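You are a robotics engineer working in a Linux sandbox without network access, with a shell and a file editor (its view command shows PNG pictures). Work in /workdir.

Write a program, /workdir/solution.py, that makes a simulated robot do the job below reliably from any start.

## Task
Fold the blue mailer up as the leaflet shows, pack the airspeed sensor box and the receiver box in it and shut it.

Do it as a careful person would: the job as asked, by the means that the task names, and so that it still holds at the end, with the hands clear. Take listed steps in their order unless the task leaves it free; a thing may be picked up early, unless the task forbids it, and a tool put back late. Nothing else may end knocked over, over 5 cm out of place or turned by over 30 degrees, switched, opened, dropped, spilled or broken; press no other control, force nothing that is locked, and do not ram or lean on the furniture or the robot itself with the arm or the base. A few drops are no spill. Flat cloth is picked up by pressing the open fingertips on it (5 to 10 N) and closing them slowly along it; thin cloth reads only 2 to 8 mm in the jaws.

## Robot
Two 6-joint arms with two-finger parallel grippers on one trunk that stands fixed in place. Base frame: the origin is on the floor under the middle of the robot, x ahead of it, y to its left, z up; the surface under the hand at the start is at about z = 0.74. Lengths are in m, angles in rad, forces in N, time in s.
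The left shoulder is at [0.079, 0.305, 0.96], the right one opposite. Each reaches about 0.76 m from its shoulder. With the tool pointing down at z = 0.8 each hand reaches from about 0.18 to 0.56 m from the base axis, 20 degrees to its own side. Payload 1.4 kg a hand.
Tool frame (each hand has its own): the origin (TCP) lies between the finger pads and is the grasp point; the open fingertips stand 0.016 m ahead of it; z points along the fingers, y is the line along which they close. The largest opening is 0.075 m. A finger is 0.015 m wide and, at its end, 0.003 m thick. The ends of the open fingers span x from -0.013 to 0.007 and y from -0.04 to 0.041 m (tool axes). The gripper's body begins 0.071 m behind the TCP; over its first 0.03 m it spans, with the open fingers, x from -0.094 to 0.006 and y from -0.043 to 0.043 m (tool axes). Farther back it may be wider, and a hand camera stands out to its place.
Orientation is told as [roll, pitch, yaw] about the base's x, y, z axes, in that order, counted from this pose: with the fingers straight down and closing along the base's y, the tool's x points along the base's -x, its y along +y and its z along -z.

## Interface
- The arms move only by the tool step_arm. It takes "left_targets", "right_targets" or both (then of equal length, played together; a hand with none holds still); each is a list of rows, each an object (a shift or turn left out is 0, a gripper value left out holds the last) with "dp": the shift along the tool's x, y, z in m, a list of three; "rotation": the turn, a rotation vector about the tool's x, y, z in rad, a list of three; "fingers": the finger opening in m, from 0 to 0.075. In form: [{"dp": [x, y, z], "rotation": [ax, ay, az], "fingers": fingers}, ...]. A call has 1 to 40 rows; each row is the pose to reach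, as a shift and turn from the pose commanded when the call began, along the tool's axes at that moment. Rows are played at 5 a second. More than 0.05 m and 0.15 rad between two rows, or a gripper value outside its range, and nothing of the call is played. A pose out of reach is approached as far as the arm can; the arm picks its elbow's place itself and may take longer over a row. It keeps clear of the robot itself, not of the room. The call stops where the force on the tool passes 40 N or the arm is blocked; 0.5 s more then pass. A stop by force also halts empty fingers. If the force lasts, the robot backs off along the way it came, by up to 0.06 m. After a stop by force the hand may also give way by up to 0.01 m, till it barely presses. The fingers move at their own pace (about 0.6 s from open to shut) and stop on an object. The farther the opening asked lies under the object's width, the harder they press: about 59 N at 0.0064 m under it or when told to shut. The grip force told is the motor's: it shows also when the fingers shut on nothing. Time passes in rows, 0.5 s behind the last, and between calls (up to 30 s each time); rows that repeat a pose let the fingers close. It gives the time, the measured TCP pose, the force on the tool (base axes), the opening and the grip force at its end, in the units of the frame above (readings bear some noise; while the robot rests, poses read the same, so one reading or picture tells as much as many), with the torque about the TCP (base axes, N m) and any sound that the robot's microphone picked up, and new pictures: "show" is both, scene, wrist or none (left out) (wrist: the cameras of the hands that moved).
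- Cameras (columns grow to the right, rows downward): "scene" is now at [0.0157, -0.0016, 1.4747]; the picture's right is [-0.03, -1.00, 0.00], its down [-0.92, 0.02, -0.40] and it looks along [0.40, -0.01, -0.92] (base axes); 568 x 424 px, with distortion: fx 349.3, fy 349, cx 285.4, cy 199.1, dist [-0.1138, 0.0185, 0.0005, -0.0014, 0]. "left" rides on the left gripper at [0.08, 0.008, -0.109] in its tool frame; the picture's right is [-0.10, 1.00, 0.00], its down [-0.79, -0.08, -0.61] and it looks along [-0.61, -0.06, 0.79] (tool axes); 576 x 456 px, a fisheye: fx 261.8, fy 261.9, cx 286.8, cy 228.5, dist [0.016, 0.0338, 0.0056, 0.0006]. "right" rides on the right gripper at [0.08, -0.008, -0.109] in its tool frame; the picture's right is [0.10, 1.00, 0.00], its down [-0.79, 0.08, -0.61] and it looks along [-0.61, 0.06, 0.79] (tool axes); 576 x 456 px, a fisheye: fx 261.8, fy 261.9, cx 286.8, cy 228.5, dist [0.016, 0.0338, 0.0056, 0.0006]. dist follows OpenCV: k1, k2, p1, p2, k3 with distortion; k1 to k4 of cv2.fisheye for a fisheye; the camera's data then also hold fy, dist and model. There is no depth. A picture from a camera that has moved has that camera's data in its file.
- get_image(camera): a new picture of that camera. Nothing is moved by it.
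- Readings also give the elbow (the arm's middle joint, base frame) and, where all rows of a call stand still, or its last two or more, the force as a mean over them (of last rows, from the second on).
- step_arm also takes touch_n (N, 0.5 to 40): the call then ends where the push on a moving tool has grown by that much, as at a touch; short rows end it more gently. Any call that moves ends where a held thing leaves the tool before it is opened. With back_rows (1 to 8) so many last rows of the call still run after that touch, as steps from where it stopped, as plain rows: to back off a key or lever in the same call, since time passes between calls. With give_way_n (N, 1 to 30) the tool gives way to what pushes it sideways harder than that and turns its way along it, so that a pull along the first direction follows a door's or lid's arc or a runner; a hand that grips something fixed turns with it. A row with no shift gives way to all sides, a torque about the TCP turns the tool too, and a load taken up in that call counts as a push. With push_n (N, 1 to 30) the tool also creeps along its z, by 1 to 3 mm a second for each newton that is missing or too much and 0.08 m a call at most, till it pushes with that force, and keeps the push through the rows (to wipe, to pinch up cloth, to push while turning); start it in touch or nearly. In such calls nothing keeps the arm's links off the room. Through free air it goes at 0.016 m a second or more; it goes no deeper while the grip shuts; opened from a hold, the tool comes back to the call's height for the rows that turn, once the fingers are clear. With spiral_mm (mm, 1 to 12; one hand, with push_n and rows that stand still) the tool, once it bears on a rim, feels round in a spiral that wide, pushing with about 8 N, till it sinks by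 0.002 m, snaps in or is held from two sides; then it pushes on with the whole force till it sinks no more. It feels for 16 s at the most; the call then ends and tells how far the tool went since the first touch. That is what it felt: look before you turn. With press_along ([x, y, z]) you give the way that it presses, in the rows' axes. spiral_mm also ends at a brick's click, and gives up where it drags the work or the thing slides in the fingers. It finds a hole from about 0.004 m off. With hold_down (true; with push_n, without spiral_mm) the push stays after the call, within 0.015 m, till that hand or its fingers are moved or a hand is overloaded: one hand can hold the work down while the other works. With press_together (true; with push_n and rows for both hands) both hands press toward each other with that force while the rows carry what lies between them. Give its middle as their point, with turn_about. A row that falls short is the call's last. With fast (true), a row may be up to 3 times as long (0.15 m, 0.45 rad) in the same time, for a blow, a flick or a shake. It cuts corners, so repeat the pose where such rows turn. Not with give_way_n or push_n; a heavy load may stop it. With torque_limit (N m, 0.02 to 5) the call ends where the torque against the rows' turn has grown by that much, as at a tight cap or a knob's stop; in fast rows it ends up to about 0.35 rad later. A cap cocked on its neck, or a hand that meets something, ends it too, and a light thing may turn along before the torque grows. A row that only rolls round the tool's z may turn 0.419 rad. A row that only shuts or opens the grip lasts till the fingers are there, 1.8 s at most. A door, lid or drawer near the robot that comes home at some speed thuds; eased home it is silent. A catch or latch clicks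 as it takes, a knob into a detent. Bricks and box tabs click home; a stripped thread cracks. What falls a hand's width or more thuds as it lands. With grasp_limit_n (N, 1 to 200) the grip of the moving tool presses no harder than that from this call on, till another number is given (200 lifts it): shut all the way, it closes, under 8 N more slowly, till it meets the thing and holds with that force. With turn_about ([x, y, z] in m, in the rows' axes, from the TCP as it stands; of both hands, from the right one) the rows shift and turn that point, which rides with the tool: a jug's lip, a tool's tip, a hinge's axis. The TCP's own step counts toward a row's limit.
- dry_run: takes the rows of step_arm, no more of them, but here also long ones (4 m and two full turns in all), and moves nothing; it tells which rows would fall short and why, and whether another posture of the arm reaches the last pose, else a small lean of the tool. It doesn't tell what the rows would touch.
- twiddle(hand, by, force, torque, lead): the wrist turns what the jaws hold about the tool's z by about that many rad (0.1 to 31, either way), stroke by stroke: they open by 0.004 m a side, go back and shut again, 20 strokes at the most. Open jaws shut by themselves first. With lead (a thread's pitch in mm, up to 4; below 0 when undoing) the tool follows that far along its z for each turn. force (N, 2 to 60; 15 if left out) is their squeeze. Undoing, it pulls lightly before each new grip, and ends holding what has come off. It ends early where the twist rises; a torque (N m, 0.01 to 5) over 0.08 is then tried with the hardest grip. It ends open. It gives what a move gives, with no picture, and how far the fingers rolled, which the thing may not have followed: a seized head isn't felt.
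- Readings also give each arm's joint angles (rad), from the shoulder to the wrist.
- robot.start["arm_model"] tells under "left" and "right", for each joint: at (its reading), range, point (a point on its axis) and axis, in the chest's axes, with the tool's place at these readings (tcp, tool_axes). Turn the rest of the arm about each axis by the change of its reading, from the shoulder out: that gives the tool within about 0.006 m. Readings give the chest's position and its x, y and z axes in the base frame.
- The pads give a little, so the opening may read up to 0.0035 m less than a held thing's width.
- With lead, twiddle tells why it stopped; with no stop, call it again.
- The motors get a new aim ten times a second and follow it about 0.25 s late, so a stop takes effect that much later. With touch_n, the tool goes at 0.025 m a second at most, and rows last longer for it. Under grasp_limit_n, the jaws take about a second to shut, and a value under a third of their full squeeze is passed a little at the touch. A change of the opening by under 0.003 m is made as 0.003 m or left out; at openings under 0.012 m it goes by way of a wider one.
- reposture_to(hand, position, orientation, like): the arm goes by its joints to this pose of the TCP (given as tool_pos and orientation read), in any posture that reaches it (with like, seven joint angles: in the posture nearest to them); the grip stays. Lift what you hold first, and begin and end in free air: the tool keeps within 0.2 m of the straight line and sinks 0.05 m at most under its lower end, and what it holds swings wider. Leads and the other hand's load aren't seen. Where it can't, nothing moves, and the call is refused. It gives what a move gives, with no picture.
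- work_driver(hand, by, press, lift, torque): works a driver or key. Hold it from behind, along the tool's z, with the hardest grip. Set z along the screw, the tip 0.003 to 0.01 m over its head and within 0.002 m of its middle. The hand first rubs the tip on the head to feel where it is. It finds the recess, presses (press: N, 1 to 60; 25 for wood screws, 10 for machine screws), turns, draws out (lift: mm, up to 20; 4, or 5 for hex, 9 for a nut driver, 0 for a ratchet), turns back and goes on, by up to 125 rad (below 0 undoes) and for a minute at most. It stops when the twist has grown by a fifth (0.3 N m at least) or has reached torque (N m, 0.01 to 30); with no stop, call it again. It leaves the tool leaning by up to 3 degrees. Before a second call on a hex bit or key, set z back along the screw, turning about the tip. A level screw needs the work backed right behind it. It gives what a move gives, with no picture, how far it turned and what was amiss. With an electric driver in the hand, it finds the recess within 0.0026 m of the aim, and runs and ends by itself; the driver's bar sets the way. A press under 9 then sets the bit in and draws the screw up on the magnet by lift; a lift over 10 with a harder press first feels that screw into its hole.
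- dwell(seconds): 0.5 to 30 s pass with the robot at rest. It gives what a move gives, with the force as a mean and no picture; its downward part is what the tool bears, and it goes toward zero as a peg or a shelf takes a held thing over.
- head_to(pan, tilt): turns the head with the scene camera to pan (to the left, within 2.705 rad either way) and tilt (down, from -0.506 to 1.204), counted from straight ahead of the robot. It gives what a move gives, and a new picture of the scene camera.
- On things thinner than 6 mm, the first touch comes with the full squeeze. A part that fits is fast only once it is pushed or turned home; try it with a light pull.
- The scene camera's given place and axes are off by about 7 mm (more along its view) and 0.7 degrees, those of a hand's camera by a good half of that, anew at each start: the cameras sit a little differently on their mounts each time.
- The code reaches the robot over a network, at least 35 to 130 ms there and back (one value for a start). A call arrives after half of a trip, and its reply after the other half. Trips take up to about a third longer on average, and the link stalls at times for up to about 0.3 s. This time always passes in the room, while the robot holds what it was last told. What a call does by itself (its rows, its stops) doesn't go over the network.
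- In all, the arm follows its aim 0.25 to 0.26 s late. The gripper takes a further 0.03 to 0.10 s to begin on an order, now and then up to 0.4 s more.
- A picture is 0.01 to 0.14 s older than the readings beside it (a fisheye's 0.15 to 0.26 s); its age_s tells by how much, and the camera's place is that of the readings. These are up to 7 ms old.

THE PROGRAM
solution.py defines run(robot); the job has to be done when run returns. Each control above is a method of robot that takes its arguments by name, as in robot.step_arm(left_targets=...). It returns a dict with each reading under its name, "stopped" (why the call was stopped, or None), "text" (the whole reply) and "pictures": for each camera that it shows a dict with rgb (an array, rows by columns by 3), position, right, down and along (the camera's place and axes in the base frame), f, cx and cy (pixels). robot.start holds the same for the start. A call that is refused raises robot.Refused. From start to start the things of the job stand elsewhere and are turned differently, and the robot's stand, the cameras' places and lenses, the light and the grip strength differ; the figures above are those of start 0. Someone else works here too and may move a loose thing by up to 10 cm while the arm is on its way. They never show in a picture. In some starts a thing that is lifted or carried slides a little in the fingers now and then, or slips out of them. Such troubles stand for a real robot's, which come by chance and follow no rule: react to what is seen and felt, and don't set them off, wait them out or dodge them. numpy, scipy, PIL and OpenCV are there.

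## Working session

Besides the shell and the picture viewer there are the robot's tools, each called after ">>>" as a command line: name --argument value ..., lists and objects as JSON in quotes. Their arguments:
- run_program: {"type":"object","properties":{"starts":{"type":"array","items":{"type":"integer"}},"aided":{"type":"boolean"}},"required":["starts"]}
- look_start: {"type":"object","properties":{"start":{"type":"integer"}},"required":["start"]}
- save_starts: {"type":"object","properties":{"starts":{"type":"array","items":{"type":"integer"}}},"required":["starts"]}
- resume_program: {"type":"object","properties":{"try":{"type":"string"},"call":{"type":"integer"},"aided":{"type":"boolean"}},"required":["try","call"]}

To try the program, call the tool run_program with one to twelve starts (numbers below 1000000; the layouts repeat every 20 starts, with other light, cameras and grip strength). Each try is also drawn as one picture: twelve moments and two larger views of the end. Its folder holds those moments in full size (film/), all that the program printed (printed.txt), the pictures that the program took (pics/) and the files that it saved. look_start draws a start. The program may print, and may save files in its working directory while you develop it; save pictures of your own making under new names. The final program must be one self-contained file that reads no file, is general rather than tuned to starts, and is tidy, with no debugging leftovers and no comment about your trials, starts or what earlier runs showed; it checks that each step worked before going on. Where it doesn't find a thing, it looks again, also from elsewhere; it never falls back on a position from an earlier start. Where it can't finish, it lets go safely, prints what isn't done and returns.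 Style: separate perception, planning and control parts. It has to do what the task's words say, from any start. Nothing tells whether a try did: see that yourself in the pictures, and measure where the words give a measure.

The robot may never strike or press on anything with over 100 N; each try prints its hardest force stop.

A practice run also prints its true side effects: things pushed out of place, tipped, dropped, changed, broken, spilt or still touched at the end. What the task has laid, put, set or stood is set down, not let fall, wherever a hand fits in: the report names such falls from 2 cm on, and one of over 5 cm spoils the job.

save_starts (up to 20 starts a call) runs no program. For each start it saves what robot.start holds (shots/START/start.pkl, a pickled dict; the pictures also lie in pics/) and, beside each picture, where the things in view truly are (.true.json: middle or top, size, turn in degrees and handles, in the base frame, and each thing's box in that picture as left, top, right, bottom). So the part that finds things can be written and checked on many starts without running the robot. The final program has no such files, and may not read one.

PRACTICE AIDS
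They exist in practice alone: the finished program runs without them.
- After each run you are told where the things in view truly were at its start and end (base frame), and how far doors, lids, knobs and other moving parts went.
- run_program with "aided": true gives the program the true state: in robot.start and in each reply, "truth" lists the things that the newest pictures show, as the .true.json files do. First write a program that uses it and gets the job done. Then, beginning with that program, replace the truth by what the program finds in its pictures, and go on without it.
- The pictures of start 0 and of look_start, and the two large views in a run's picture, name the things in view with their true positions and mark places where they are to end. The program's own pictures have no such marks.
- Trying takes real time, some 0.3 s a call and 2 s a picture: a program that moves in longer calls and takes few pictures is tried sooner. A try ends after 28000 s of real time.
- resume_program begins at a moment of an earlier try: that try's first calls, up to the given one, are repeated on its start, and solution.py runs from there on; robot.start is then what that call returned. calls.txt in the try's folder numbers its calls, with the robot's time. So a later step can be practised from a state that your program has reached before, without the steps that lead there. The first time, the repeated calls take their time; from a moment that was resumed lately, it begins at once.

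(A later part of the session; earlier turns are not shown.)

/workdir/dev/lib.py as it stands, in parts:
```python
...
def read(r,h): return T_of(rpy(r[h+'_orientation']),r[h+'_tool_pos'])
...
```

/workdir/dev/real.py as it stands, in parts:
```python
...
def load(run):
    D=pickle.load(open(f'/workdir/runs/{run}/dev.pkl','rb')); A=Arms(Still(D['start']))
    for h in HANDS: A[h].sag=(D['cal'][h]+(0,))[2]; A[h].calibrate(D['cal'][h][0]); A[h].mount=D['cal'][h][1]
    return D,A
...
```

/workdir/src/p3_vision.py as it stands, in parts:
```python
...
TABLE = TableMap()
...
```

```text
  !! 353 ['left hand out of reach, approached as far as the arm can: row 1 (row 1: the arm would meet the other arm; shor']
fold_side left @337 (407 -93 1) lW=2 B=84 L=-2 F=84 rBE=94 rFE=97 lBE=89 lFE=89 lI=41 lP=52 T=1 lO=51 rW=0 rO=0 rP=-0 rI=0
fold_side left @365 
FAILED 365 Trouble('fold side (left) does not succeed')

start 21: the program ran to its end; ended at 934 s after 434 calls; force stops 0; side effects: none; picture: runs/105_start21/film.png
truly, at the start (base frame, m): blue mailer middle [0.238, -0.03, 0.741], turned -90.0 degrees; airspeed sensor box middle [0.468, 0.168, 0.749], turned -36.0 degrees; blue mailer inside top [0.242, -0.03, 0.743], turned -90.0 degrees; receiver box middle [0.489, -0.219, 0.749], turned 60.0 degrees; blue mailer right back ear middle [0.324, -0.145, 0.741], turned to 0.0 degrees (shut 90.0, open 0.0); blue mailer right lid wing middle [0.412, -0.136, 0.741], turned to 0.0 degrees (shut 90.0, open 0.0); blue mailer right wall top middle [0.237, -0.19, 0.741], turned to 0.0 degrees (shut 90.0, open 0.0); blue mailer right outer wall middle [0.237, -0.155, 0.741], turned to -0.0 degrees (shut 90.0, open 0.0); blue mailer right inner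 wall middle [0.237, -0.224, 0.741], turned to 0.0 degrees (shut 90.0, open 0.0); carbon tube middle [0.317, 0.462, 0.759], turned 0.0 degrees; spruce stringer middle [0.317, 0.422, 0.758], turned 0.0 degrees; leading edge strip middle [0.317, 0.375, 0.765], turned 0.0 degrees; blue mailer back wall middle [0.326, -0.03, 0.741], turned to -0.0 degrees (shut 90.0, open 0.0); blue mailer lid middle [0.412, -0.031, 0.741], turned to -0.0 degrees (shut 90.0, open 0.0); strip holder middle [0.317, 0.38, 0.75], turned -90.0 degrees; trailing edge strip middle [0.317, 0.312, 0.76], turned 0.0 degrees
truly, at the end (base frame, m): blue mailer left wall top middle [0.415, 0.071, 0.805], turned to 79.7 degrees (shut 90.0, open 0.0); blue mailer right wall top middle [0.429, -0.109, 0.805], turned to 81.0 degrees (shut 90.0, open 0.0); blue mailer left outer wall middle [0.415, 0.074, 0.773], turned to 89.7 degrees (shut 90.0, open 0.0); blue mailer right outer wall middle [0.429, -0.112, 0.773], turned to 89.6 degrees (shut 90.0, open 0.0); blue mailer left inner wall middle [0.415, 0.067, 0.775], turned to 99.6 degrees (shut 90.0, open 0.0); blue mailer right inner wall middle [0.429, -0.105, 0.775], turned to 98.2 degrees (shut 90.0, open 0.0); trailing edge strip middle [0.32, 0.296, 0.76], turned 0.0 degrees; blue mailer lid middle [0.422, -0.019, 0.802], turned to 91.2 degrees (shut 90.0, open 0.0); blue mailer front wall middle [0.365, -0.024, 0.773], turned to 89.2 degrees (shut 90.0, open 0.0); leading edge strip middle [0.317, 0.375, 0.765], turned 0.0 degrees; strip holder middle [0.317, 0.38, 0.75], turned -90.0 degrees; battery pack middle [0.307, -0.465, 0.75], turned -86.0 degrees; spruce stringer middle [0.317, 0.422, 0.758], turned 0.0 degrees; autopilot middle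 [0.412, -0.465, 0.748], turned -180.0 degrees; satellite antenna middle [0.502, -0.465, 0.773], turned -90.0 degrees; mailer leaflet middle [0.677, -0.115, 0.873], turned -89.0 degrees
truly, parts that move: blue mailer right back ear turns from 90 (shut) to 0 (open) degrees: 0 at the start, -13.4 to 159.8 on the way, 89.5 at the end; blue mailer right lid wing turns from 90 (shut) to 0 (open) degrees: 0 at the start, 0 to 166.6 on the way, 99.8 at the end; blue mailer right wall top turns from 90 (shut) to 0 (open) degrees: 0 at the start, -0.2 to 98.9 on the way, 81 at the end; blue mailer right outer wall turns from 90 (shut) to 0 (open) degrees: -0 at the start, -7.3 to 90.6 on the way, 89.6 at the end; blue mailer right inner wall turns from 90 (shut) to 0 (open) degrees: 0 at the start, 0 to 106.4 on the way, 98.2 at the end; blue mailer back wall turns from 90 (shut) to 0 (open) degrees: -0 at the start, -0 to 91.2 on the way, 91.2 at the end; blue mailer lid turns from 90 (shut) to 0 (open) degrees: -0 at the start, -6.9 to 91.2 on the way, 91.2 at the end; blue mailer left inner wall turns from 90 (shut) to 0 (open) degrees: 0 at the start, 0 to 112.9 on the way, 99.6 at the end
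survey @0 (239 -30 -0) 
drag_mailer @36 (273 -21 5) 
set_aside white @42 (272 -20 5) 
set_aside yellow @55 (273 -20 5) 
pry_wing @68 (273 -21 4) lW=10
fold_back_wall @81 (409 -26 3) lW=1 B=83 L=1 F=34
  look 157  TRUE rFE=-7 lFE=-7 EST 
fold_front_wall @129 (411 -27 3) B=82 F=85
  look 183  TRUE lFE=-7 EST 
fold_ears right @157 (410 -26 3) B=75 F=78 rBE=96 rFE=98
fold_ears left @183 (411 -27 3) B=75 F=76 lBE=94 lFE=99
straighten_walls left @209 (411 -27 3) B=84 F=85
fold_side left @227 (411 -26 2) B=87 F=89 lO=90
fold_side right @267 (408 -23 3) rO=90
  look 307  PLACE-ERR[7.3 1.5 1.4]
fold_wing left @305 (408 -25 3) lW=98 L=-1
fold_wing right @334 (408 -25 3) L=-2 rW=100
pack white @360 (408 -25 3) 
pack yellow @382 (408 -25 3) 
fold_tuck @404 (413 -21 4) L=1 T=39
shut_lid @418 (421 -18 5) L=91 T=85
DONE 434 t933

start 22: the program ran to its end; ended at 906 s after 426 calls; force stops 0; side effects: none; picture: runs/105_start22/film.png
truly, at the start (base frame, m): blue mailer middle [0.245, 0.1, 0.741], turned -67.0 degrees; airspeed sensor box middle [0.509, 0.387, 0.749], turned 153.0 degrees; blue mailer inside top [0.249, 0.102, 0.743], turned -67.0 degrees; receiver box middle [0.483, -0.153, 0.749], turned 66.0 degrees; clamp bar middle [0.287, -0.465, 0.746], turned -90.0 degrees; battery pack middle [0.307, -0.315, 0.75], turned -86.0 degrees; leading edge strip middle [0.317, 0.525, 0.765], turned 0.0 degrees; trailing edge strip middle [0.317, 0.462, 0.76], turned 0.0 degrees; spruce stringer middle [0.317, 0.572, 0.758], turned 0.0 degrees; strip holder middle [0.317, 0.53, 0.75], turned -90.0 degrees; autopilot middle [0.412, -0.315, 0.748], turned -180.0 degrees; carbon tube middle [0.317, 0.612, 0.759], turned 0.0 degrees; satellite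 antenna middle [0.502, -0.315, 0.773], turned -90.0 degrees; antenna holder middle [0.502, -0.315, 0.75], turned -90.0 degrees; peg strip middle [0.287, -0.615, 0.749], turned -90.0 degrees; blue mailer left inner wall middle [0.17, 0.279, 0.741], turned to 0.0 degrees (shut 90.0, open 0.0)
truly, at the end (base frame, m): blue mailer right wall top middle [0.431, -0.029, 0.805], turned to 80.2 degrees (shut 90.0, open 0.0); blue mailer left wall top middle [0.427, 0.151, 0.805], turned to 79.6 degrees (shut 90.0, open 0.0); blue mailer right outer wall middle [0.431, -0.032, 0.773], turned to 89.6 degrees (shut 90.0, open 0.0); blue mailer left outer wall middle [0.427, 0.155, 0.773], turned to 89.7 degrees (shut 90.0, open 0.0); blue mailer right inner wall middle [0.43, -0.025, 0.775], turned to 99.1 degrees (shut 90.0, open 0.0); blue mailer left inner wall middle [0.427, 0.147, 0.775], turned to 99.7 degrees (shut 90.0, open 0.0); blue mailer lid middle [0.429, 0.061, 0.802], turned to 91.2 degrees (shut 90.0, open 0.0); blue mailer front wall middle [0.372, 0.06, 0.773], turned to 89.2 degrees (shut 90.0, open 0.0); battery pack middle [0.307, -0.315, 0.75], turned -86.0 degrees; autopilot middle [0.412, -0.315, 0.748], turned -180.0 degrees; trailing edge strip middle [0.317, 0.462, 0.76], turned 0.0 degrees; satellite antenna middle [0.502, -0.315, 0.773], turned -90.0 degrees; antenna holder middle [0.502, -0.315, 0.75], turned -90.0 degrees; leading edge strip middle [0.317, 0.525, 0.765], turned 0.0 degrees; strip holder middle [0.317, 0.53, 0.75], turned -90.0 degrees; mailer leaflet middle [0.673, 0.055, 0.873], turned -89.0 degrees
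truly, parts that move: blue mailer left inner wall turns from 90 (shut) to 0 (open) degrees: 0 at the start, 0 to 113.1 on the way, 99.7 at the end; blue mailer back wall turns from 90 (shut) to 0 (open) degrees: -0 at the start, -0 to 91.2 on the way, 91.2 at the end; blue mailer left back ear turns from 90 (shut) to 0 (open) degrees: 0 at the start, -12.1 to 155 on the way, 89.5 at the end; blue mailer lid turns from 90 (shut) to 0 (open) degrees: -0 at the start, -7.3 to 91.2 on the way, 91.2 at the end; blue mailer right inner wall turns from 90 (shut) to 0 (open) degrees: 0 at the start, 0 to 106.9 on the way, 99.1 at the end; blue mailer left lid wing turns from 90 (shut) to 0 (open) degrees: 0 at the start, -2 to 158.5 on the way, 94.9 at the end; blue mailer right wall top turns from 90 (shut) to 0 (open) degrees: 0 at the start, -0.1 to 98.5 on the way, 80.2 at the end; blue mailer left outer wall turns from 90 (shut) to 0 (open) degrees: -0 at the start, -0 to 91.3 on the way, 89.7 at the end
survey @0 (246 100 23) 
drag_mailer @36 (268 62 9) 
drag_mailer @42 (269 65 4) 
set_aside yellow @48 (268 65 4) 
pry_wing @61 (268 64 4) lW=10
fold_back_wall @74 (414 68 3) lW=7 B=83 L=1 F=32
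fold_front_wall @122 (414 68 3) B=82 F=85
fold_ears right @150 (414 69 3) B=75 F=76 rBE=93 rFE=98
fold_ears left @176 (414 68 3) B=75 F=76 lBE=93 lFE=99
straighten_walls left @202 (415 68 4) B=84 F=85
fold_side left @220 (412 69 3) B=87 F=88 lO=90
fold_side right @260 (412 69 3) rO=90
fold_wing left @298 (412 68 3) lW=95 L=-2
fold_wing right @323 (412 68 3) L=-2 rW=98
pack white @349 (412 67 3) 
pack yellow @371 (412 68 3) 
fold_tuck @393 (418 65 2) L=5 T=38
  !! 415 ['stopped in row 9 (left hand): the held thing left the tool; the commanded pose is now the measured one']
shut_lid @407 (428 63 1) L=91 T=88
DONE 426 t906

start 23: the program ran to its end; ended at 795 s after 352 calls; force stops 0; side effects: none; picture: runs/105_start23/film.png
truly, at the start (base frame, m): blue mailer middle [0.306, 0.028, 0.741], turned -102.0 degrees; airspeed sensor box middle [0.511, 0.203, 0.749], turned -154.0 degrees; blue mailer inside top [0.31, 0.027, 0.743], turned -102.0 degrees; receiver box middle [0.5, -0.211, 0.749], turned -60.0 degrees; clamp bar middle [0.337, -0.515, 0.746], turned -90.0 degrees; battery pack middle [0.357, -0.365, 0.75], turned -86.0 degrees; leading edge strip middle [0.367, 0.475, 0.765], turned 0.0 degrees; peg strip middle [0.337, -0.665, 0.749], turned -90.0 degrees; spruce stringer middle [0.367, 0.522, 0.758], turned 0.0 degrees; trailing edge strip middle [0.367, 0.412, 0.76], turned 0.0 degrees; strip holder middle [0.367, 0.48, 0.75], turned -90.0 degrees; carbon tube middle [0.367, 0.562, 0.759], turned 0.0 degrees; autopilot middle [0.462, -0.365, 0.748], turned -180.0 degrees; satellite antenna middle [0.552, -0.365, 0.773], turned -90.0 degrees; antenna holder middle [0.552, -0.365, 0.75], turned -90.0 degrees; tail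 servo middle [0.437, -0.77, 0.762], turned 0.0 degrees
truly, at the end (base frame, m): blue mailer middle [0.415, 0.019, 0.741], turned -85.0 degrees; airspeed sensor box middle [0.507, 0.285, 0.749], turned 180.0 degrees; blue mailer inside top [0.419, 0.019, 0.743], turned -85.0 degrees; receiver box middle [0.531, -0.212, 0.749], turned 1.0 degrees; blue mailer left inner wall middle [0.406, 0.124, 0.815], turned to 40.9 degrees (shut 90.0, open 0.0); blue mailer left wall top middle [0.404, 0.15, 0.794], turned to 53.2 degrees (shut 90.0, open 0.0); blue mailer left front ear middle [0.373, 0.106, 0.774], turned to 88.8 degrees (shut 90.0, open 0.0); blue mailer right front ear middle [0.387, -0.07, 0.774], turned to 98.8 degrees (shut 90.0, open 0.0); blue mailer left outer wall middle [0.406, 0.132, 0.766], turned to 50.8 degrees (shut 90.0, open 0.0); blue mailer left lid wing middle [0.476, 0.129, 0.859], turned to 0.7 degrees (shut 90.0, open 0.0); blue mailer right lid wing middle [0.494, -0.081, 0.859], turned to 0.1 degrees (shut 90.0, open 0.0); blue mailer right wall top middle [0.428, -0.141, 0.742], turned to -0.1 degrees (shut 90.0, open 0.0); blue mailer right inner wall middle [0.431, -0.175, 0.742], turned to 0.1 degrees (shut 90.0, open 0.0); blue mailer right outer wall middle [0.425, -0.106, 0.742], turned to 0.0 degrees (shut 90.0, open 0.0); blue mailer left back ear middle [0.442, 0.112, 0.774], turned to 88.3 degrees (shut 90.0, open 0.0); blue mailer right back ear middle [0.457, -0.066, 0.774], turned to 95.1 degrees (shut 90.0, open 0.0)
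truly, parts that move: blue mailer left wall top turns from 90 (shut) to 0 (open) degrees: 0 at the start, -0.1 to 91.3 on the way, 53.2 at the end; blue mailer left outer wall turns from 90 (shut) to 0 (open) degrees: -0 at the start, -0 to 91 on the way, 50.8 at the end; blue mailer right inner wall turns from 90 (shut) to 0 (open) degrees: 0 at the start, 0 to 3.6 on the way, 0.1 at the end; blue mailer left inner wall turns from 90 (shut) to 0 (open) degrees: 0 at the start, 0 to 72.1 on the way, 40.9 at the end; blue mailer right wall top turns from 90 (shut) to 0 (open) degrees: 0 at the start, -0.2 to 2.4 on the way, -0.1 at the end; blue mailer right back ear turns from 90 (shut) to 0 (open) degrees: 0 at the start, -13.2 to 158.7 on the way, 95.1 at the end; blue mailer left front ear turns from 90 (shut) to 0 (open) degrees: -0 at the start, -13.2 to 163.4 on the way, 88.8 at the end; blue mailer right outer wall turns from 90 (shut) to 0 (open) degrees: -0 at the start, -8.1 to 1.2 on the way, 0 at the end
survey @0 (305 28 -12) 
drag_mailer @36 (270 30 -1) 
drag_mailer @42 (270 16 5) 
set_aside white @48 (269 16 5) 
set_aside yellow @61 (269 16 5) 
pry_wing @74 (270 16 5) lW=10
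fold_back_wall @87 (417 17 3) lW=1 B=84 L=1 F=33
fold_front_wall @135 (418 17 3) B=82 F=85
fold_ears right @163 (417 17 3) B=75 F=78 rBE=95 rFE=99
fold_ears left @189 (418 17 3) B=74 F=76 lBE=93 lFE=98
straighten_walls left @215 (418 17 3) B=84 F=83
  !! 254 ['right hand out of reach, approached as far as the arm can: row 4 (row 4: the arm would meet the other arm; sho']
fold side (left): a row fell short
fold_side left @233 (417 16 3) lW=1 B=83 L=-3 F=84 rBE=95 rFE=99 lBE=88 lFE=88 lI=36 lP=52 T=1 lO=50 rW=0 rO=0 rP=-0 rI=0
  !! 281 ['right hand out of reach, approached as far as the arm can: row 5 (row 5: the arm would meet the other arm; sho']
fold side (left): a row fell short
  !! 282 ['left hand out of reach, approached as far as the arm can: row 1 (row 1: the arm would meet the other arm; shor']
fold_side left @268 (416 17 4) lW=1 B=84 L=-3 F=85 rBE=95 rFE=99 lBE=88 lFE=89 lI=38 lP=53 T=1 lO=50 rW=0 rO=0 rP=-0 rI=0
  !! 309 ['right hand out of reach, approached as far as the arm can: row 5 (row 5: the arm would meet the other arm; sho']
fold side (left): a row fell short
  !! 310 ['left hand out of reach, approached as far as the arm can: row 1 (row 1: the arm would meet the other arm; shor']
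fold_side left @296 (414 17 4) lW=1 B=84 L=-2 F=83 rBE=95 rFE=99 lBE=88 lFE=89 lI=40 lP=53 T=1 lO=51 rW=0 rO=0 rP=-0 rI=0
  !! 337 ['right hand out of reach, approached as far as the arm can: row 4 (row 4: the arm would meet the other arm; sho']
fold side (left): a row fell short
  !! 338 ['left hand out of reach, approached as far as the arm can: row 1 (row 1: the arm would meet the other arm; shor']
fold_side left @324 (414 18 5) lW=1 B=84 L=-2 F=84 rBE=95 rFE=99 lBE=88 lFE=89 lI=41 lP=53 T=1 lO=51 rW=0 rO=0 rP=-0 rI=0
fold_side left @352 
FAILED 352 Trouble('fold side (left) does not succeed')

start 24: the program ran to its end; ended at 928 s after 433 calls; force stops 0; side effects: none; picture: runs/105_start24/film.png
truly, at the start (base frame, m): blue mailer middle [0.261, 0.084, 0.741], turned -93.0 degrees; airspeed sensor box middle [0.381, 0.366, 0.749], turned -81.0 degrees; blue mailer inside top [0.265, 0.084, 0.743], turned -93.0 degrees; receiver box middle [0.45, -0.15, 0.749], turned 39.0 degrees; clamp bar middle [0.287, -0.465, 0.746], turned -90.0 degrees; battery pack middle [0.307, -0.315, 0.75], turned -86.0 degrees; blue mailer left wall top middle [0.269, 0.244, 0.741], turned to 0.0 degrees (shut 90.0, open 0.0); autopilot middle [0.412, -0.315, 0.748], turned -180.0 degrees; blue mailer left inner wall middle [0.271, 0.278, 0.741], turned to 0.0 degrees (shut 90.0, open 0.0); blue mailer left outer wall middle [0.267, 0.209, 0.741], turned to -0.0 degrees (shut 90.0, open 0.0); blue mailer left back ear middle [0.353, 0.194, 0.741], turned to 0.0 degrees (shut 90.0, open 0.0); satellite antenna middle [0.502, -0.315, 0.773], turned -90.0 degrees; blue mailer left front ear middle [0.18, 0.203, 0.741], turned to -0.0 degrees (shut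 90.0, open 0.0); blue mailer left lid wing middle [0.441, 0.18, 0.741], turned to 0.0 degrees (shut 90.0, open 0.0); blue mailer back wall middle [0.349, 0.08, 0.741], turned to -0.0 degrees (shut 90.0, open 0.0); peg strip middle [0.287, -0.615, 0.749], turned -90.0 degrees
truly, at the end (base frame, m): blue mailer right wall top middle [0.424, -0.028, 0.805], turned to 80.5 degrees (shut 90.0, open 0.0); blue mailer left wall top middle [0.426, 0.153, 0.805], turned to 79.7 degrees (shut 90.0, open 0.0); blue mailer right outer wall middle [0.424, -0.031, 0.773], turned to 89.6 degrees (shut 90.0, open 0.0); blue mailer right inner wall middle [0.424, -0.024, 0.775], turned to 98.7 degrees (shut 90.0, open 0.0); blue mailer left outer wall middle [0.426, 0.156, 0.773], turned to 89.6 degrees (shut 90.0, open 0.0); blue mailer left inner wall middle [0.426, 0.149, 0.775], turned to 99.5 degrees (shut 90.0, open 0.0); blue mailer lid middle [0.425, 0.063, 0.802], turned to 91.2 degrees (shut 90.0, open 0.0); blue mailer front wall middle [0.368, 0.063, 0.773], turned to 89.2 degrees (shut 90.0, open 0.0); battery pack middle [0.307, -0.315, 0.75], turned -86.0 degrees; trailing edge strip middle [0.317, 0.462, 0.76], turned 0.0 degrees; autopilot middle [0.412, -0.315, 0.748], turned -180.0 degrees; satellite antenna middle [0.502, -0.315, 0.773], turned -90.0 degrees; antenna holder middle [0.502, -0.315, 0.75], turned -90.0 degrees; leading edge strip middle [0.317, 0.525, 0.765], turned 0.0 degrees; strip holder middle [0.317, 0.53, 0.75], turned -90.0 degrees; mailer leaflet middle [0.669, 0.085, 0.873], turned -94.0 degrees
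truly, parts that move: blue mailer left wall top turns from 90 (shut) to 0 (open) degrees: 0 at the start, 0 to 89.8 on the way, 79.7 at the end; blue mailer left inner wall turns from 90 (shut) to 0 (open) degrees: 0 at the start, 0 to 112.5 on the way, 99.5 at the end; blue mailer left outer wall turns from 90 (shut) to 0 (open) degrees: -0 at the start, -0 to 91.2 on the way, 89.6 at the end; blue mailer left back ear turns from 90 (shut) to 0 (open) degrees: 0 at the start, -11.1 to 157 on the way, 89.5 at the end; blue mailer left front ear turns from 90 (shut) to 0 (open) degrees: -0 at the start, -14.5 to 166 on the way, 89.5 at the end; blue mailer left lid wing turns from 90 (shut) to 0 (open) degrees: 0 at the start, -2.1 to 162.7 on the way, 97.5 at the end; blue mailer back wall turns from 90 (shut) to 0 (open) degrees: -0 at the start, -0 to 91.2 on the way, 91.2 at the end; blue mailer right inner wall turns from 90 (shut) to 0 (open) degrees: 0 at the start, 0 to 109.8 on the way, 98.7 at the end
survey @0 (262 83 -2) 
drag_mailer @36 (267 63 4) 
set_aside white @42 (267 63 4) 
set_aside yellow @55 (267 63 4) 
pry_wing @68 (268 63 4) lW=11
fold_back_wall @81 (415 64 2) lW=7 B=83 L=1 F=34
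fold_front_wall @129 (416 64 2) B=82 F=84
fold_ears right @157 (415 64 2) B=73 F=76 rBE=93 rFE=98
fold_ears left @183 (416 64 2) B=73 F=78 lBE=94 lFE=100
straighten_walls left @209 (417 64 2) B=82 F=85
fold_side left @227 (415 65 1) B=87 F=88 lO=90
fold_side right @268 (414 65 1) rO=90
fold_wing left @308 (413 64 1) lW=98 L=-2
fold_wing right @333 (413 65 1) L=-2 rW=100
pack white @359 (413 64 1) 
pack yellow @381 (413 65 1) 
fold_tuck @403 (415 64 1) L=1 T=40
shut_lid @417 (425 63 -0) L=91 T=86
DONE 433 t928

start 25: the program ran to its end; ended at 823 s after 364 calls; force stops 0; side effects: none; picture: runs/105_start25/film.png
truly, at the start (base frame, m): blue mailer middle [0.263, 0.073, 0.741], turned -114.0 degrees; airspeed sensor box middle [0.463, 0.262, 0.749], turned -119.0 degrees; blue mailer inside top [0.267, 0.072, 0.743], turned -114.0 degrees; receiver box middle [0.35, -0.212, 0.749], turned 40.0 degrees; carbon tube middle [0.317, 0.562, 0.759], turned 0.0 degrees; spruce stringer middle [0.317, 0.522, 0.758], turned 0.0 degrees; leading edge strip middle [0.317, 0.475, 0.765], turned 0.0 degrees; strip holder middle [0.317, 0.48, 0.75], turned -90.0 degrees; trailing edge strip middle [0.317, 0.412, 0.76], turned 0.0 degrees; blue mailer right back ear middle [0.295, -0.067, 0.741], turned to 0.0 degrees (shut 90.0, open 0.0); blue mailer right wall top middle [0.198, -0.073, 0.741], turned to 0.0 degrees (shut 90.0, open 0.0); blue mailer right outer wall middle [0.212, -0.041, 0.741], turned to -0.0 degrees (shut 90.0, open 0.0); blue mailer right inner wall middle [0.184, -0.104, 0.741], turned to 0.0 degrees (shut 90.0, open 0.0); blue mailer right lid wing middle [0.38, -0.094, 0.741], turned to 0.0 degrees (shut 90.0,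 open 0.0); blue mailer right front ear middle [0.137, 0.004, 0.741], turned to -0.0 degrees (shut 90.0, open 0.0); blue mailer back wall middle [0.344, 0.037, 0.741], turned to -0.0 degrees (shut 90.0, open 0.0)
truly, at the end (base frame, m): blue mailer middle [0.414, 0.015, 0.741], turned -86.0 degrees; airspeed sensor box middle [0.504, 0.283, 0.749], turned -180.0 degrees; blue mailer inside top [0.418, 0.015, 0.743], turned -86.0 degrees; receiver box middle [0.534, -0.228, 0.749], turned 0.0 degrees; blue mailer left inner wall middle [0.406, 0.121, 0.815], turned to 41.1 degrees (shut 90.0, open 0.0); blue mailer left wall top middle [0.404, 0.147, 0.794], turned to 52.6 degrees (shut 90.0, open 0.0); blue mailer left front ear middle [0.373, 0.102, 0.774], turned to 89.5 degrees (shut 90.0, open 0.0); blue mailer right front ear middle [0.386, -0.074, 0.774], turned to 98.3 degrees (shut 90.0, open 0.0); blue mailer left outer wall middle [0.406, 0.128, 0.766], turned to 50.8 degrees (shut 90.0, open 0.0); blue mailer left lid wing middle [0.477, 0.125, 0.859], turned to 0.6 degrees (shut 90.0, open 0.0); blue mailer right lid wing middle [0.493, -0.085, 0.859], turned to 0.1 degrees (shut 90.0, open 0.0); blue mailer right wall top middle [0.426, -0.144, 0.742], turned to -0.0 degrees (shut 90.0, open 0.0); blue mailer right inner wall middle [0.429, -0.179, 0.742], turned to 0.1 degrees (shut 90.0, open 0.0); blue mailer right outer wall middle [0.424, -0.11, 0.742], turned to 0.0 degrees (shut 90.0, open 0.0); blue mailer left back ear middle [0.442, 0.108, 0.774], turned to 87.9 degrees (shut 90.0, open 0.0); blue mailer right back ear middle [0.456, -0.07, 0.774], turned to 94.4 degrees (shut 90.0, open 0.0)
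truly, parts that move: blue mailer right back ear turns from 90 (shut) to 0 (open) degrees: 0 at the start, -13.5 to 157.6 on the way, 94.4 at the end; blue mailer right wall top turns from 90 (shut) to 0 (open) degrees: 0 at the start, -0.1 to 2.3 on the way, -0 at the end; blue mailer right outer wall turns from 90 (shut) to 0 (open) degrees: -0 at the start, -8.1 to 1.9 on the way, 0 at the end; blue mailer right inner wall turns from 90 (shut) to 0 (open) degrees: 0 at the start, 0 to 3.7 on the way, 0.1 at the end; blue mailer right lid wing turns from 90 (shut) to 0 (open) degrees: 0 at the start, 0 to 0.1 on the way, 0.1 at the end; blue mailer right front ear turns from 90 (shut) to 0 (open) degrees: -0 at the start, -14.7 to 166.4 on the way, 98.3 at the end; blue mailer back wall turns from 90 (shut) to 0 (open) degrees: -0 at the start, -0 to 84.1 on the way, 83.6 at the end; blue mailer left outer wall turns from 90 (shut) to 0 (open) degrees: -0 at the start, -0 to 91.1 on the way, 50.8 at the end
survey @0 (264 75 -24) 
set_aside yellow @36 (264 75 -24) 
drag_mailer @49 (260 52 -14) 
drag_mailer @55 (260 35 -5) 
drag_mailer @61 (263 24 1) 
drag_mailer @67 (267 22 4) 
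set_aside white @73 (266 22 4) 
pry_wing @86 (267 22 4) lW=12
fold_back_wall @99 (417 20 3) lW=0 B=82 L=1 F=33
fold_front_wall @147 (418 19 4) B=82 F=85
fold_ears right @175 (418 20 4) B=74 F=78 rBE=94 rFE=100
fold_ears left @201 (418 20 4) B=75 F=76 lBE=94 lFE=100
straighten_walls left @227 (418 20 4) B=83 F=85
  !! 266 ['right hand out of reach, approached as far as the arm can: row 3 (row 3: the arm would meet the other arm; sho']
fold side (left): a row fell short
  !! 267 ['left hand out of reach, approached as far as the arm can: row 1 (row 1: the arm would meet the other arm; shor']
fold_side left @245 (417 18 4) lW=0 B=83 L=-2 F=85 rBE=94 rFE=100 lBE=88 lFE=89 lI=38 lP=52 T=1 lO=51 rW=0 rO=0 rP=-0 rI=0
  !! 294 ['right hand out of reach, approached as far as the arm can: row 3 (row 3: the arm would meet the other arm; sho']
fold side (left): a row fell short
fold_side left @281 (416 17 4) lW=0 B=83 L=-2 F=85 rBE=94 rFE=100 lBE=88 lFE=89 lI=40 lP=52 T=1 lO=51 rW=0 rO=0 rP=-0 rI=0
  !! 321 ['right hand out of reach, approached as far as the arm can: row 3 (row 3: the arm would meet the other arm; sho']
fold side (left): a row fell short
  !! 322 ['left hand out of reach, approached as far as the arm can: row 2 (row 2: the arm would meet the other arm; shor']
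fold_side left @308 (415 15 4) lW=1 B=84 L=-2 F=85 rBE=94 rFE=98 lBE=88 lFE=89 lI=40 lP=53 T=1 lO=51 rW=0 rO=0 rP=-0 rI=0
  !! 349 ['right hand out of reach, approached as far as the arm can: row 3 (row 3: the arm would meet the other arm; sho']
fold side (left): a row fell short
  !! 350 ['left hand out of reach, approached as far as the arm can: row 2 (row 2: the arm would meet the other arm; shor']
fold_side left @336 (414 14 4) lW=1 B=84 L=-2 F=85 rBE=94 rFE=98 lBE=88 lFE=90 lI=41 lP=53 T=1 lO=51 rW=0 rO=0 rP=-0 rI=0
fold_side left @364 
FAILED 364 Trouble('fold side (left) does not succeed')

start 26: the program ran to its end; ended at 972 s after 478 calls; force stops 0; side effects: none; picture: runs/105_start26/film.png
truly, at the start (base frame, m): blue mailer middle [0.351, -0.069, 0.741], turned -64.0 degrees; airspeed sensor box middle [0.612, 0.164, 0.749], turned 10.0 degrees; blue mailer inside top [0.355, -0.067, 0.743], turned -64.0 degrees; receiver box middle [0.599, -0.231, 0.749], turned 15.0 degrees; carbon tube middle [0.417, 0.512, 0.759], turned 0.0 degrees; spruce stringer middle [0.417, 0.472, 0.758], turned 0.0 degrees; leading edge strip middle [0.417, 0.425, 0.765], turned 0.0 degrees; strip holder middle [0.417, 0.43, 0.75], turned -90.0 degrees; trailing edge strip middle [0.417, 0.362, 0.76], turned 0.0 degrees; clamp bar middle [0.387, -0.565, 0.746], turned -90.0 degrees; battery pack middle [0.407, -0.415, 0.75], turned -86.0 degrees; peg strip middle [0.387, -0.715, 0.749], turned -90.0 degrees; autopilot middle [0.512, -0.415, 0.748], turned -180.0 degrees; blue mailer right front ear middle [0.324, -0.21, 0.741], turned to -0.0 degrees (shut 90.0, open 0.0); blue mailer right inner wall middle [0.437, -0.243, 0.741], turned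 to 0.0 degrees (shut 90.0, open 0.0); blue mailer right wall top middle [0.422, -0.212, 0.741], turned to 0.0 degrees (shut 90.0, open 0.0)
truly, at the end (base frame, m): blue mailer middle [0.403, 0.002, 0.741], turned -88.0 degrees; airspeed sensor box middle [0.4, 0.03, 0.752], turned 2.0 degrees; blue mailer inside top [0.407, 0.002, 0.743], turned -88.0 degrees; receiver box middle [0.553, -0.265, 0.749], turned 14.0 degrees; blue mailer left wall top middle [0.4, 0.092, 0.805], turned to 80.2 degrees (shut 90.0, open 0.0); blue mailer right wall top middle [0.406, -0.089, 0.805], turned to 80.5 degrees (shut 90.0, open 0.0); blue mailer left lid wing middle [0.437, 0.082, 0.861], turned to 96.8 degrees (shut 90.0, open 0.0); blue mailer right lid wing middle [0.442, -0.075, 0.861], turned to 100.0 degrees (shut 90.0, open 0.0); blue mailer left outer wall middle [0.4, 0.095, 0.773], turned to 89.6 degrees (shut 90.0, open 0.0); blue mailer right outer wall middle [0.406, -0.092, 0.773], turned to 89.6 degrees (shut 90.0, open 0.0); blue mailer left inner wall middle [0.4, 0.088, 0.775], turned to 99.1 degrees (shut 90.0, open 0.0); blue mailer right inner wall middle [0.406, -0.085, 0.775], turned to 98.8 degrees (shut 90.0, open 0.0); blue mailer front wall middle [0.346, 0.0, 0.773], turned to 89.5 degrees (shut 90.0, open 0.0); blue mailer lid middle [0.463, 0.003, 0.859], turned to -1.4 degrees (shut 90.0, open 0.0); blue mailer tuck flap middle [0.466, 0.004, 0.942], turned to -1.2 degrees (shut 90.0, open 0.0); trailing edge strip middle [0.417, 0.362, 0.76], turned 0.0 degrees
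truly, parts that move: blue mailer right front ear turns from 90 (shut) to 0 (open) degrees: -0 at the start, -12.7 to 161.6 on the way, 89.5 at the end; blue mailer right inner wall turns from 90 (shut) to 0 (open) degrees: 0 at the start, 0 to 106.6 on the way, 98.8 at the end; blue mailer right wall top turns from 90 (shut) to 0 (open) degrees: 0 at the start, -0.2 to 99 on the way, 80.5 at the end; blue mailer left inner wall turns from 90 (shut) to 0 (open) degrees: 0 at the start, 0 to 109.8 on the way, 99.1 at the end; blue mailer front wall turns from 90 (shut) to 0 (open) degrees: 0 at the start, 0 to 141 on the way, 89.5 at the end; blue mailer right outer wall turns from 90 (shut) to 0 (open) degrees: -0 at the start, -7.6 to 90.5 on the way, 89.6 at the end; blue mailer left wall top turns from 90 (shut) to 0 (open) degrees: 0 at the start, 0 to 91 on the way, 80.2 at the end; blue mailer left back ear turns from 90 (shut) to 0 (open) degrees: 0 at the start, -13.5 to 154.5 on the way, 89.5 at the end
survey @0 (350 -69 26) 
drag_mailer @36 (284 -29 20) 
drag_mailer @42 (277 -12 13) 
drag_mailer @48 (274 -5 8) 
pry_wing @54 (273 -5 8) lW=10
fold_back_wall @67 (411 -1 2) lW=1 B=84 L=1 F=35
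fold_front_wall @115 (412 -1 2) B=84 F=83
fold_ears right @143 (412 -1 2) B=73 F=76 rBE=95 rFE=97
fold_ears left @169 (412 -1 2) B=73 F=76 lBE=93 lFE=98
straighten_walls left @195 (413 -1 2) B=84 F=85
fold_side left @213 (405 1 1) B=88 F=88 lO=90
fold_side right @258 (402 2 2) rO=90
fold_wing left @296 (403 1 2) lW=97 L=-2
fold_wing right @321 (403 2 2) L=-2 rW=100
pack white @347 (403 1 2) 
pack (receiver box): the receiver box is not between the fingers
pack yellow @369 (403 1 2) lW=97 L=-1 rW=100 T=-1
pack (receiver box): the receiver box is not to be seen
pack yellow @385 (403 1 2) lW=97 L=-1 rW=100 T=-1
pack (receiver box): the receiver box is not to be seen
pack yellow @416 (403 1 2) lW=97 L=-1 rW=100 T=-1
pack (receiver box): the receiver box is not to be seen
pack yellow @447 (403 1 2) lW=97 L=-1 rW=100 T=-1
pack yellow @478 
FAILED 478 Trouble('pack (receiver box) does not succeed')
```

```bash
cd /workdir && cat dev/real.py | head -30; cat dev/mock3.py | head -60; python dev/tr.py 105_start19 236 243
```

```text
import glob,pickle,time,sys,os
for f in sorted(glob.glob('/workdir/src/p*.py')): exec(compile(open(f).read(),f,'exec'))
np.set_printoptions(precision=2,suppress=True,linewidth=200)
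class Still:
    def __init__(s,st): s.start=st
def tru(r,n):
    for t in r.get('truth',[]):
        if t['name']==n: return t
def overlay(view,mailer,reach=3,extra=()):
    im=cv2.resize((255*(view.picture['rgb'][...,::-1]/255.)**0.75).astype(np.uint8),None,fx=2,fy=2,interpolation=cv2.INTER_CUBIC)
    im[cv2.resize(view.usable,None,fx=2,fy=2)<0.5,2]+=50
    p=view.expected_edges(mailer)[0]; o=view.find_edges(mailer,reach)[0]
    for (u,v),d in zip(view.project(p),o): cv2.circle(im,(int(2*u+.5),int(2*v+.5)),2,(0,255,0) if abs(d)<1.5 else (0,0,255),-1)
    for P in extra: cv2.polylines(im,[cv2.convexHull(np.int32(2*view.project(P)))],True,(255,0,255))
    return im
def survey(s,run='077'):
    st,L=pickle.load(open(f'/workdir/runs/{run}_start{s}/log.pkl','rb')); A=Arms(Still(st)); V=[]
    for r,_ in L:
        [A[h].note(r) for h in HANDS]; V+=[View(A,h,r['pictures'][h]) for h in HANDS]
    return st,A,V
CHEAT=False;VERBOSE=False;RESUME=None;LAST=99
exec(open('/workdir/dev/tail.py').read().split('class Spy')[0])
def load(run):
    D=pickle.load(open(f'/workdir/runs/{run}/dev.pkl','rb')); A=Arms(Still(D['start']))
    for h in HANDS: A[h].sag=(D['cal'][h]+(0,))[2]; A[h].calibrate(D['cal'][h][0]); A[h].mount=D['cal'][h][1]
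    return D,A
def views_of(A,L):
    V=[]
    for s in L['shots']:
        for h,(r,j,o) in s['arms'].items(): A[h].reading,A[h].joints,A[h].opening=r,j,o
# python dev/mock3.py y0 [x0]: plays all steps after the survey on ideal arms; reports reach, chest and hand gaps
import sys; sys.path.insert(0,'/workdir/dev')
import geo,numpy as np
exec(open('/workdir/dev/real.py').read())
def M(T): T=T.copy(); T[:3,3]=T[:3,3]/1000+[0,0,.74]; return T
st=pickle.load(open('/workdir/shots/9/start.pkl','rb'))
class R:
    start=st; Refused=RuntimeError
def mock(y0,x0=None,steps=None):
    job=Job(R()); A=job.arms; W={}
    def play(paths,stride=30,rest=1,holding=False,**k):
        plans={h:A[h].plan(a,stride) for h,a in paths.items()}; n=max(map(len,plans.values())); W['t']=W.get('t',0)+.2*(n+rest)+.6
        for i in range(n-1,-1,-2):
            rows=[plans[h][min(i,len(plans[h])-1)] if h in plans else A[h].last for h in HANDS]; T=[A[h].chain.forward(r.joints)[0] for h,r in zip(HANDS,rows)]
            for h,r,t in zip(HANDS,rows,T):
                if h in plans:
                    W['lean']=max(W.get('lean',(0,)),(round(norm(turn_vector(t[:3,:3].T@r.aim.attitude))),h[0]))
                    if t[0,3]<330: W['chest']=min(W.get('chest',(99,)),(geo.chest(M(t),r.aim.opening/1000),h[0]))
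            if norm(T[0][:3,3]-T[1][:3,3])<220: W['gap']=min(W.get('gap',(99,)),geo.handgap(M(T[0]),rows[0].aim.opening/1000,M(T[1]),rows[1].aim.opening/1000))
        for h,p in plans.items():
            A[h].last=p[-1]; A[h].joints=p[-1].joints; A[h].opening=max(p[-1].aim.opening,W.get('w',2.2))
    A.play=play; A.wait=lambda s:W.update(t=W['t']+s)
    def look(*a,**k): job.doubts={}; return 0
    job.look=look; job.views=lambda *a:[]; job.sight=lambda *a:0; job.sight_packed=lambda i,v:vars(i).update(packed=True); globals()['has_left']=lambda *a:False; job.better_spot=lambda i:None; L=job.latch_side; job.latch_side=lambda h:L(h) or True
    job.flat_place=vec(268,y0,5); job.work_place=vec(x0 or WORK_X,y0,0); job.mailer=Mailer(job.flat_place); job.withdraw(*HANDS)
    job.items[0].place=vec(545,y0+215,0); job.items[1].place=vec(510,y0-200,90); total=0
    for i in range(40):
        if steps: f,*a=steps(job,i) or [None]
        else: f,*a=next(job.open_steps(),[None])
        if not f: break
        W.clear(); e=''
        if f.__name__=='pack': W['w']=a[0].size[1]
        try: f(*a); job.take_stock()
        except Trouble as t: print(y0,f.__name__,a,t); break
        total+=W.pop('t',0); W.pop('w',0)
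        o={k:v for k,v in W.items() if (k=='lean' and v[0]>2) or (k=='chest' and v[0]<10) or (k=='gap' and v[0]<15)}
        if o or e: print(y0,i,f.__name__,a if f.__name__!='pack' else '',o,e)
    print('time',round(total))
if len(sys.argv)>1:
  for y in sys.argv[1].split(','): mock(float(y),float(sys.argv[2]) if len(sys.argv)>2 else None)
-- fold_side left
236 t571 l[398 72 75] m[-0 -2 5] f[0 -1 -1] w54 |   lP=38 lI=40
237 t573 l[398 74 58] m[0 -3 5] f[0 -1 -2] w46 |   lP=61 lI=42
238 t574 l[397 81 44] m[2 -3 4] f[0 -1 -2] w33 g3 |   lFE=95 lP=88 lI=44 lBE=95
239 t576 l[397 89 36] m[1 -4 5] f[0 -1 -2] w26 |   lFE=92 lP=90 lI=58 lO=90 lBE=92
240 t579 l[397 101 17] m[1 -2 0] f[0 0 -3] w26 |   lFE=90 lI=71 lP=91 lBE=90
242 t582 l[398 99 17] m[1 -4 1] w47 |   lI=60 lO=88 lP=88
243 t583 l[386 98 60] m[2 -1 2] w47 |   lP=66 lI=46 lFE=89 lO=81 lBE=88
```

```bash
cd /workdir && python dev/tr.py 105_start26 369 380; cat dev/show.py
```

```text
-- pack yellow
370 t836 r[541 -245 95] m[-1 -1 2] w75 |   
371 t838 r[590 -234 75] m[-1 0 1] w75 |   
373 t841 r[594 -234 5] m[1 1 3] w62 |   
375 t843 r[595 -234 8] m[-0 -0 1] w75 |   
376 t844 r[576 -239 48] m[-0 1 -1] w75 |   
377 t845 r[556 -244 88] m[-0 -0 -2] w75 |   
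378 t846 r[556 -244 110] m[1 -1 1] w75 |   
379 t849 l[328 164 140] m[-1 0 -0] w73 r[338 -166 140] m[0 -0 0] w75 |   
380 t852 l[449 193 142] m[-1 1 -1] w73 r[461 -187 142] m[2 0 2] w75 |   
# python dev/show.py run n1,n2 [truth|result|none] [scale] [cols]
exec(open('/workdir/dev/real.py').read())
D,A=load(sys.argv[1]); ns=list(map(int,sys.argv[2].split(','))); mode=(sys.argv+['truth'])[3]; sc=float((sys.argv+['1','1'])[4]) if len(sys.argv)>4 else 1; ims=[]
for L in D['looks']:
    if L['n'] in ns:
        m=truth_of(D,L)[0] if mode=='truth' else Mailer(*L.get('result',L['prior']))
        for v in views_of(A,L): im=wire(v,m,sc,mode!='none'); cv2.putText(im,f"{L['n']} {v.arm.hand}",(5,20),0,.6,(0,255,255)); ims.append(im)
sheet(ims,int(sys.argv[5]) if len(sys.argv)>5 else min(3,len(ims)))
```

```bash
cd /workdir && python - <<'EOF'
exec(open('/workdir/dev/real.py').read())
D,A=load('105_start26')
for L in D['looks']:
    if L['n']>=360 and L['n']<400: print(L['n'],L['step'],[s['hand'] for s in L['shots']],L['items'][1],[ (np.round(1000*np.array(t['centre'])),t['yaw']) for k,t in L['truth'].items() if k=='receiver box'])
for t in D['trace']:
    if 368<t['n']<380: print(t['n'],[(np.round(1000*np.array(v['centre'])),v['yaw']) for k,v in t['items'].items() if k=='receiver box'])
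print(D['G'])
EOF
python dev/show.py 105_start26 372,374 none 1 2; cat dev/geo.py | head -70
```

```text
361 pack white ['left'] [ 599.  -231.5   14.8] [(array([ 599., -231.,  749.]), 15.0)]
366 pack white ['left', 'right'] [ 599.  -231.5   14.8] [(array([ 599., -231.,  749.]), 15.0)]
369 pack white ['left', 'right', 'left', 'right'] [ 599.  -231.5   14.8] [(array([ 599., -231.,  749.]), 15.0)]
372 pack yellow ['right'] None [(array([ 599., -231.,  749.]), 15.0)]
374 pack yellow ['right'] None [(array([ 556., -265.,  749.]), 15.0)]
382 pack yellow ['left', 'right'] [ 558. -267.   13.] [(array([ 553., -265.,  749.]), 14.0)]
385 pack yellow ['left', 'right', 'left', 'right'] [ 558. -267.   13.] [(array([ 553., -265.,  749.]), 14.0)]
388 pack yellow ['right'] None [(array([ 553., -265.,  749.]), 14.0)]
390 pack yellow ['right'] None [(array([ 553., -265.,  749.]), 14.0)]
398 pack yellow ['left', 'right'] None [(array([ 553., -265.,  749.]), 14.0)]
370 [(array([ 599., -231.,  749.]), 15.0)]
371 [(array([ 599., -231.,  749.]), 15.0)]
373 [(array([ 556., -265.,  749.]), 15.0)]
375 [(array([ 555., -265.,  749.]), 15.0)]
376 [(array([ 553., -265.,  749.]), 14.0)]
377 [(array([ 553., -265.,  749.]), 14.0)]
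378 [(array([ 553., -265.,  749.]), 14.0)]
379 [(array([ 553., -265.,  749.]), 14.0)]
[[ 1.  0.  0. -1.]
 [-0.  1.  0.  1.]
 [ 0.  0.  1.  0.]
 [ 0.  0.  0.  1.]]
from lib import *
from scipy.spatial import ConvexHull
MM=1e-3
def rect(x0,x1,y0,y1): return [(x0,y0),(x1,y0),(x1,y1),(x0,y1)]
def sym(p): return p+[(x,-y) for x,y in p[::-1]]
PAN={}   # name: parent, hinge point, axis, outline
PAN['base']=(None,None,None,rect(-56.4,56.4,-93.2,93.2))
PAN['F']=('base',(-56.4,0),(0,1),sym([(-109.5,0),(-112.4,7),(-119.5,10),(-119.5,90),(-56.4,90)]))
PAN['B']=('base',(56.4,0),(0,-1),rect(56.4,119.3,-90,90))
PAN['L']=('B',(119.3,0),(0,-1),rect(119.3,229.2,-82,82))
PAN['T']=('L',(229.2,0),(0,-1),sym([(229.2,77.6),(268,77.6),(278,75),(285.3,67.6),(288,57.6)]))
for c,s in (('l',1),('r',-1)):
    m=lambda p:[(x,s*y) for x,y in p]
    ear=[(59.6,90),(117.2,90),(115.6,119),(101.2,141.6),(60,141.6)]
    PAN[c+'BE']=('B',(0,s*90),(s,0),m(ear)); PAN[c+'FE']=('F',(0,s*90),(s,0),m([(-x,y) for x,y in ear]))
    PAN[c+'O']=('base',(0,s*93.2),(s,0),m(rect(-57.2,57.2,93.2,156.3)))
    PAN[c+'P']=(c+'O',(0,s*156.3),(s,0),m(rect(-53.4,53.4,156.3,163)))
    PAN[c+'I']=(c+'P',(0,s*163),(s,0),m([(-53.4,163),(53.4,163),(50.6,223.6),(-50.6,223.6)]))
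    PAN[c+'W']=('L',(0,s*82),(s,0),m([(120.4,82),(126.8,100),(135,111.5),(144,120),(156,129),(168.8,136),(204,136),(223,84),(223,82)]))
def frames(a):
    T={}
    for n,(par,p,ax,_) in PAN.items():
        if par is None: T[n]=np.eye(4); continue
        p=np.array([*p,1.3])*MM; R=expm(np.radians(a.get(n,0))*np.array([*ax,0.])); T[n]=T[par]@T_of(R,p-R@p)
    return T
def polys(a):
    T=frames(a); return {n:app(T[n],np.c_[np.array(v[3]),np.full(len(v[3]),1.3)]*MM) for n,v in PAN.items()}
def _grid(o):
    o=np.array(o,np.float32); lo,hi=o.min(0),o.max(0)
    P=[(x,y) for x in np.arange(lo[0],hi[0],4) for y in np.arange(lo[1],hi[1],4) if cv2.pointPolygonTest(o,(float(x),float(y)),False)>0]
    for a,b in zip(o,np.roll(o,-1,0)): P+=list(a+(b-a)*np.linspace(0,1,int(np.linalg.norm(b-a)/2)+2)[:,None])
    return np.c_[np.array(P),np.full(len(P),1.3)]*MM
GRID={n:_grid(v[3]) for n,v in PAN.items()}
def boxp(x0,x1,y0,y1,z0,z1): return np.array([(x,y,z) for x in(x0,x1) for y in(y0,y1) for z in(z0,z1)],float)
def parts(w):
    w=w*500; o={}
    for s,c in ((1,'+'),(-1,'-')):
        sec=lambda z,x0,x1,t:[(x,s*(w+y),z) for x in(x0,x1) for y in(0,t)]
        o['tip'+c]=np.array(sec(12,-8,3,2.3)+sec(0,-18,4,4))
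        o['fin'+c]=np.array(sec(0,-18,4,4)+sec(-12,-29,4,6)+sec(-42,-55,6,17))
        o['root'+c]=np.array(sec(-42,-55,6,17)+sec(-58,-99,7,23)+sec(-72,-99,8,max(43-w,8) if w>16 else 27))
    o['body']=boxp(-94,6,-43,43,-101,-71)
    t=np.arange(8)*np.pi/4; o['motor']=np.array([(-44+33*np.cos(a),33*np.sin(a),z) for a in t for z in(-101,-270)])
    Rc=Ry(-37.7); o['cam']=boxp(-21,21,-21,21,-25,0)@Rc.T+[80,0,-109]
    o['stalk']=np.vstack([boxp(-15,-10,-6,6,-150,-140),boxp(85,90,-6,6,-145,-135)])
    return {k:v*MM for k,v in o.items()}
def clear(T,w,a,lim=0.008,skip=('tip',)):
    Fr=frames(a); out=[]; Ti=inv(T)
    for k,V in parts(w).items():
        if k.startswith(skip): continue
        E=ConvexHull(V).equations
        z=app(T,V)[:,2].min()
        if z<lim and not k.startswith('fin'): out.append((k,'table',z))
        for n in PAN:
            d=(app(Ti@Fr[n],GRID[n])@E[:,:3].T+E[:,3]).max(1).min()-0.0013
            if d<lim: out.append((k,n,d))
    return ' '.join(f'{k}/{n}:{d*1e3:.0f}' for k,n,d in sorted(out,key=lambda o:o[2])[:5])
def handgap(T1,w1,T2,w2):
    best=(9,)
    for k,V in parts(w1).items():
        P=app(inv(T2)@T1,np.vstack([V]+[(V*t+np.roll(V,s,0)*(1-t)) for s in range(1,len(V)) for t in (.25,.5)]))
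        for k2,V2 in parts(w2).items():
            E=ConvexHull(V2).equations; d=(P@E[:,:3].T+E[:,3]).max(1).min(); best=min(best,(round(d*1e3),k,k2)) if len(best)>1 else (round(d*1e3),k,k2)
    return best
def chest(T,w):
    d=9
    for k,V in parts(w).items():
        P=app(T,np.vstack([V]+[(V*t+np.roll(V,s,0)*(1-t)) for s in range(1,len(V)) for t in (.25,.5)]))
        d=min(d,np.hypot(np.maximum(P[:,0]-0.17,0),np.maximum(np.abs(P[:,2]-0.868)-0.028,0)).min())
    return round(d*1e3)
```

View /workdir/tmp/a.png

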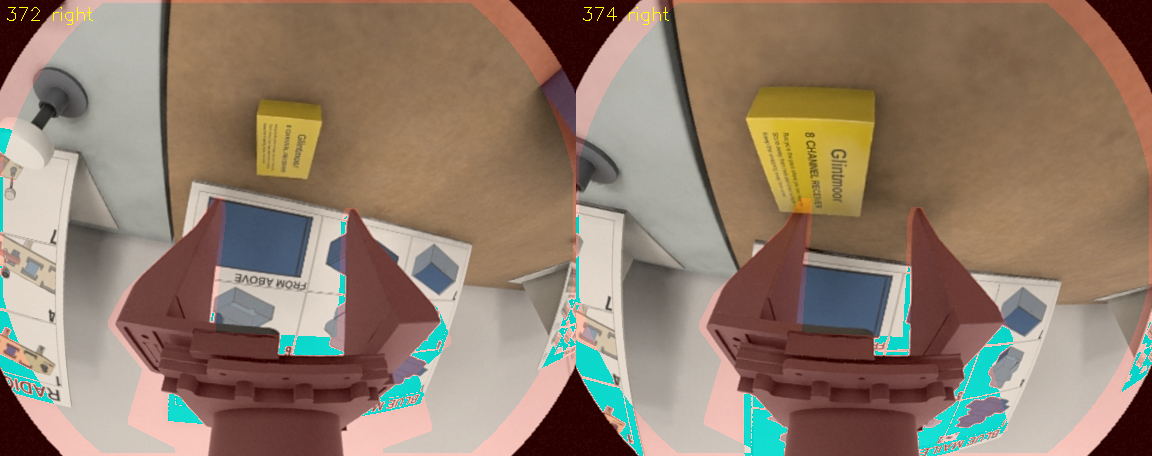

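```bash
cd /workdir && python dev/show.py 105_start26 388,390,398 none 0.8 2; python - <<'EOF'
exec(open('/workdir/dev/real.py').read())
D,A=load('105_start26')
c=D['clear']; im=np.uint8(255*c); 
for p in ((553,-265),(599,-231)):
    i=np.int32((np.array(p)-TABLE.CORNER)/4); print(p,c[i[0],i[1]]); cv2.circle(im,(int(i[1]),int(i[0])),2,128,-1)
cv2.imwrite('/workdir/tmp/b.png',cv2.resize(im[::-1,::-1],None,fx=3,fy=3,interpolation=0))
EOF
```

```text
(553, -265) True
(599, -231) True
```

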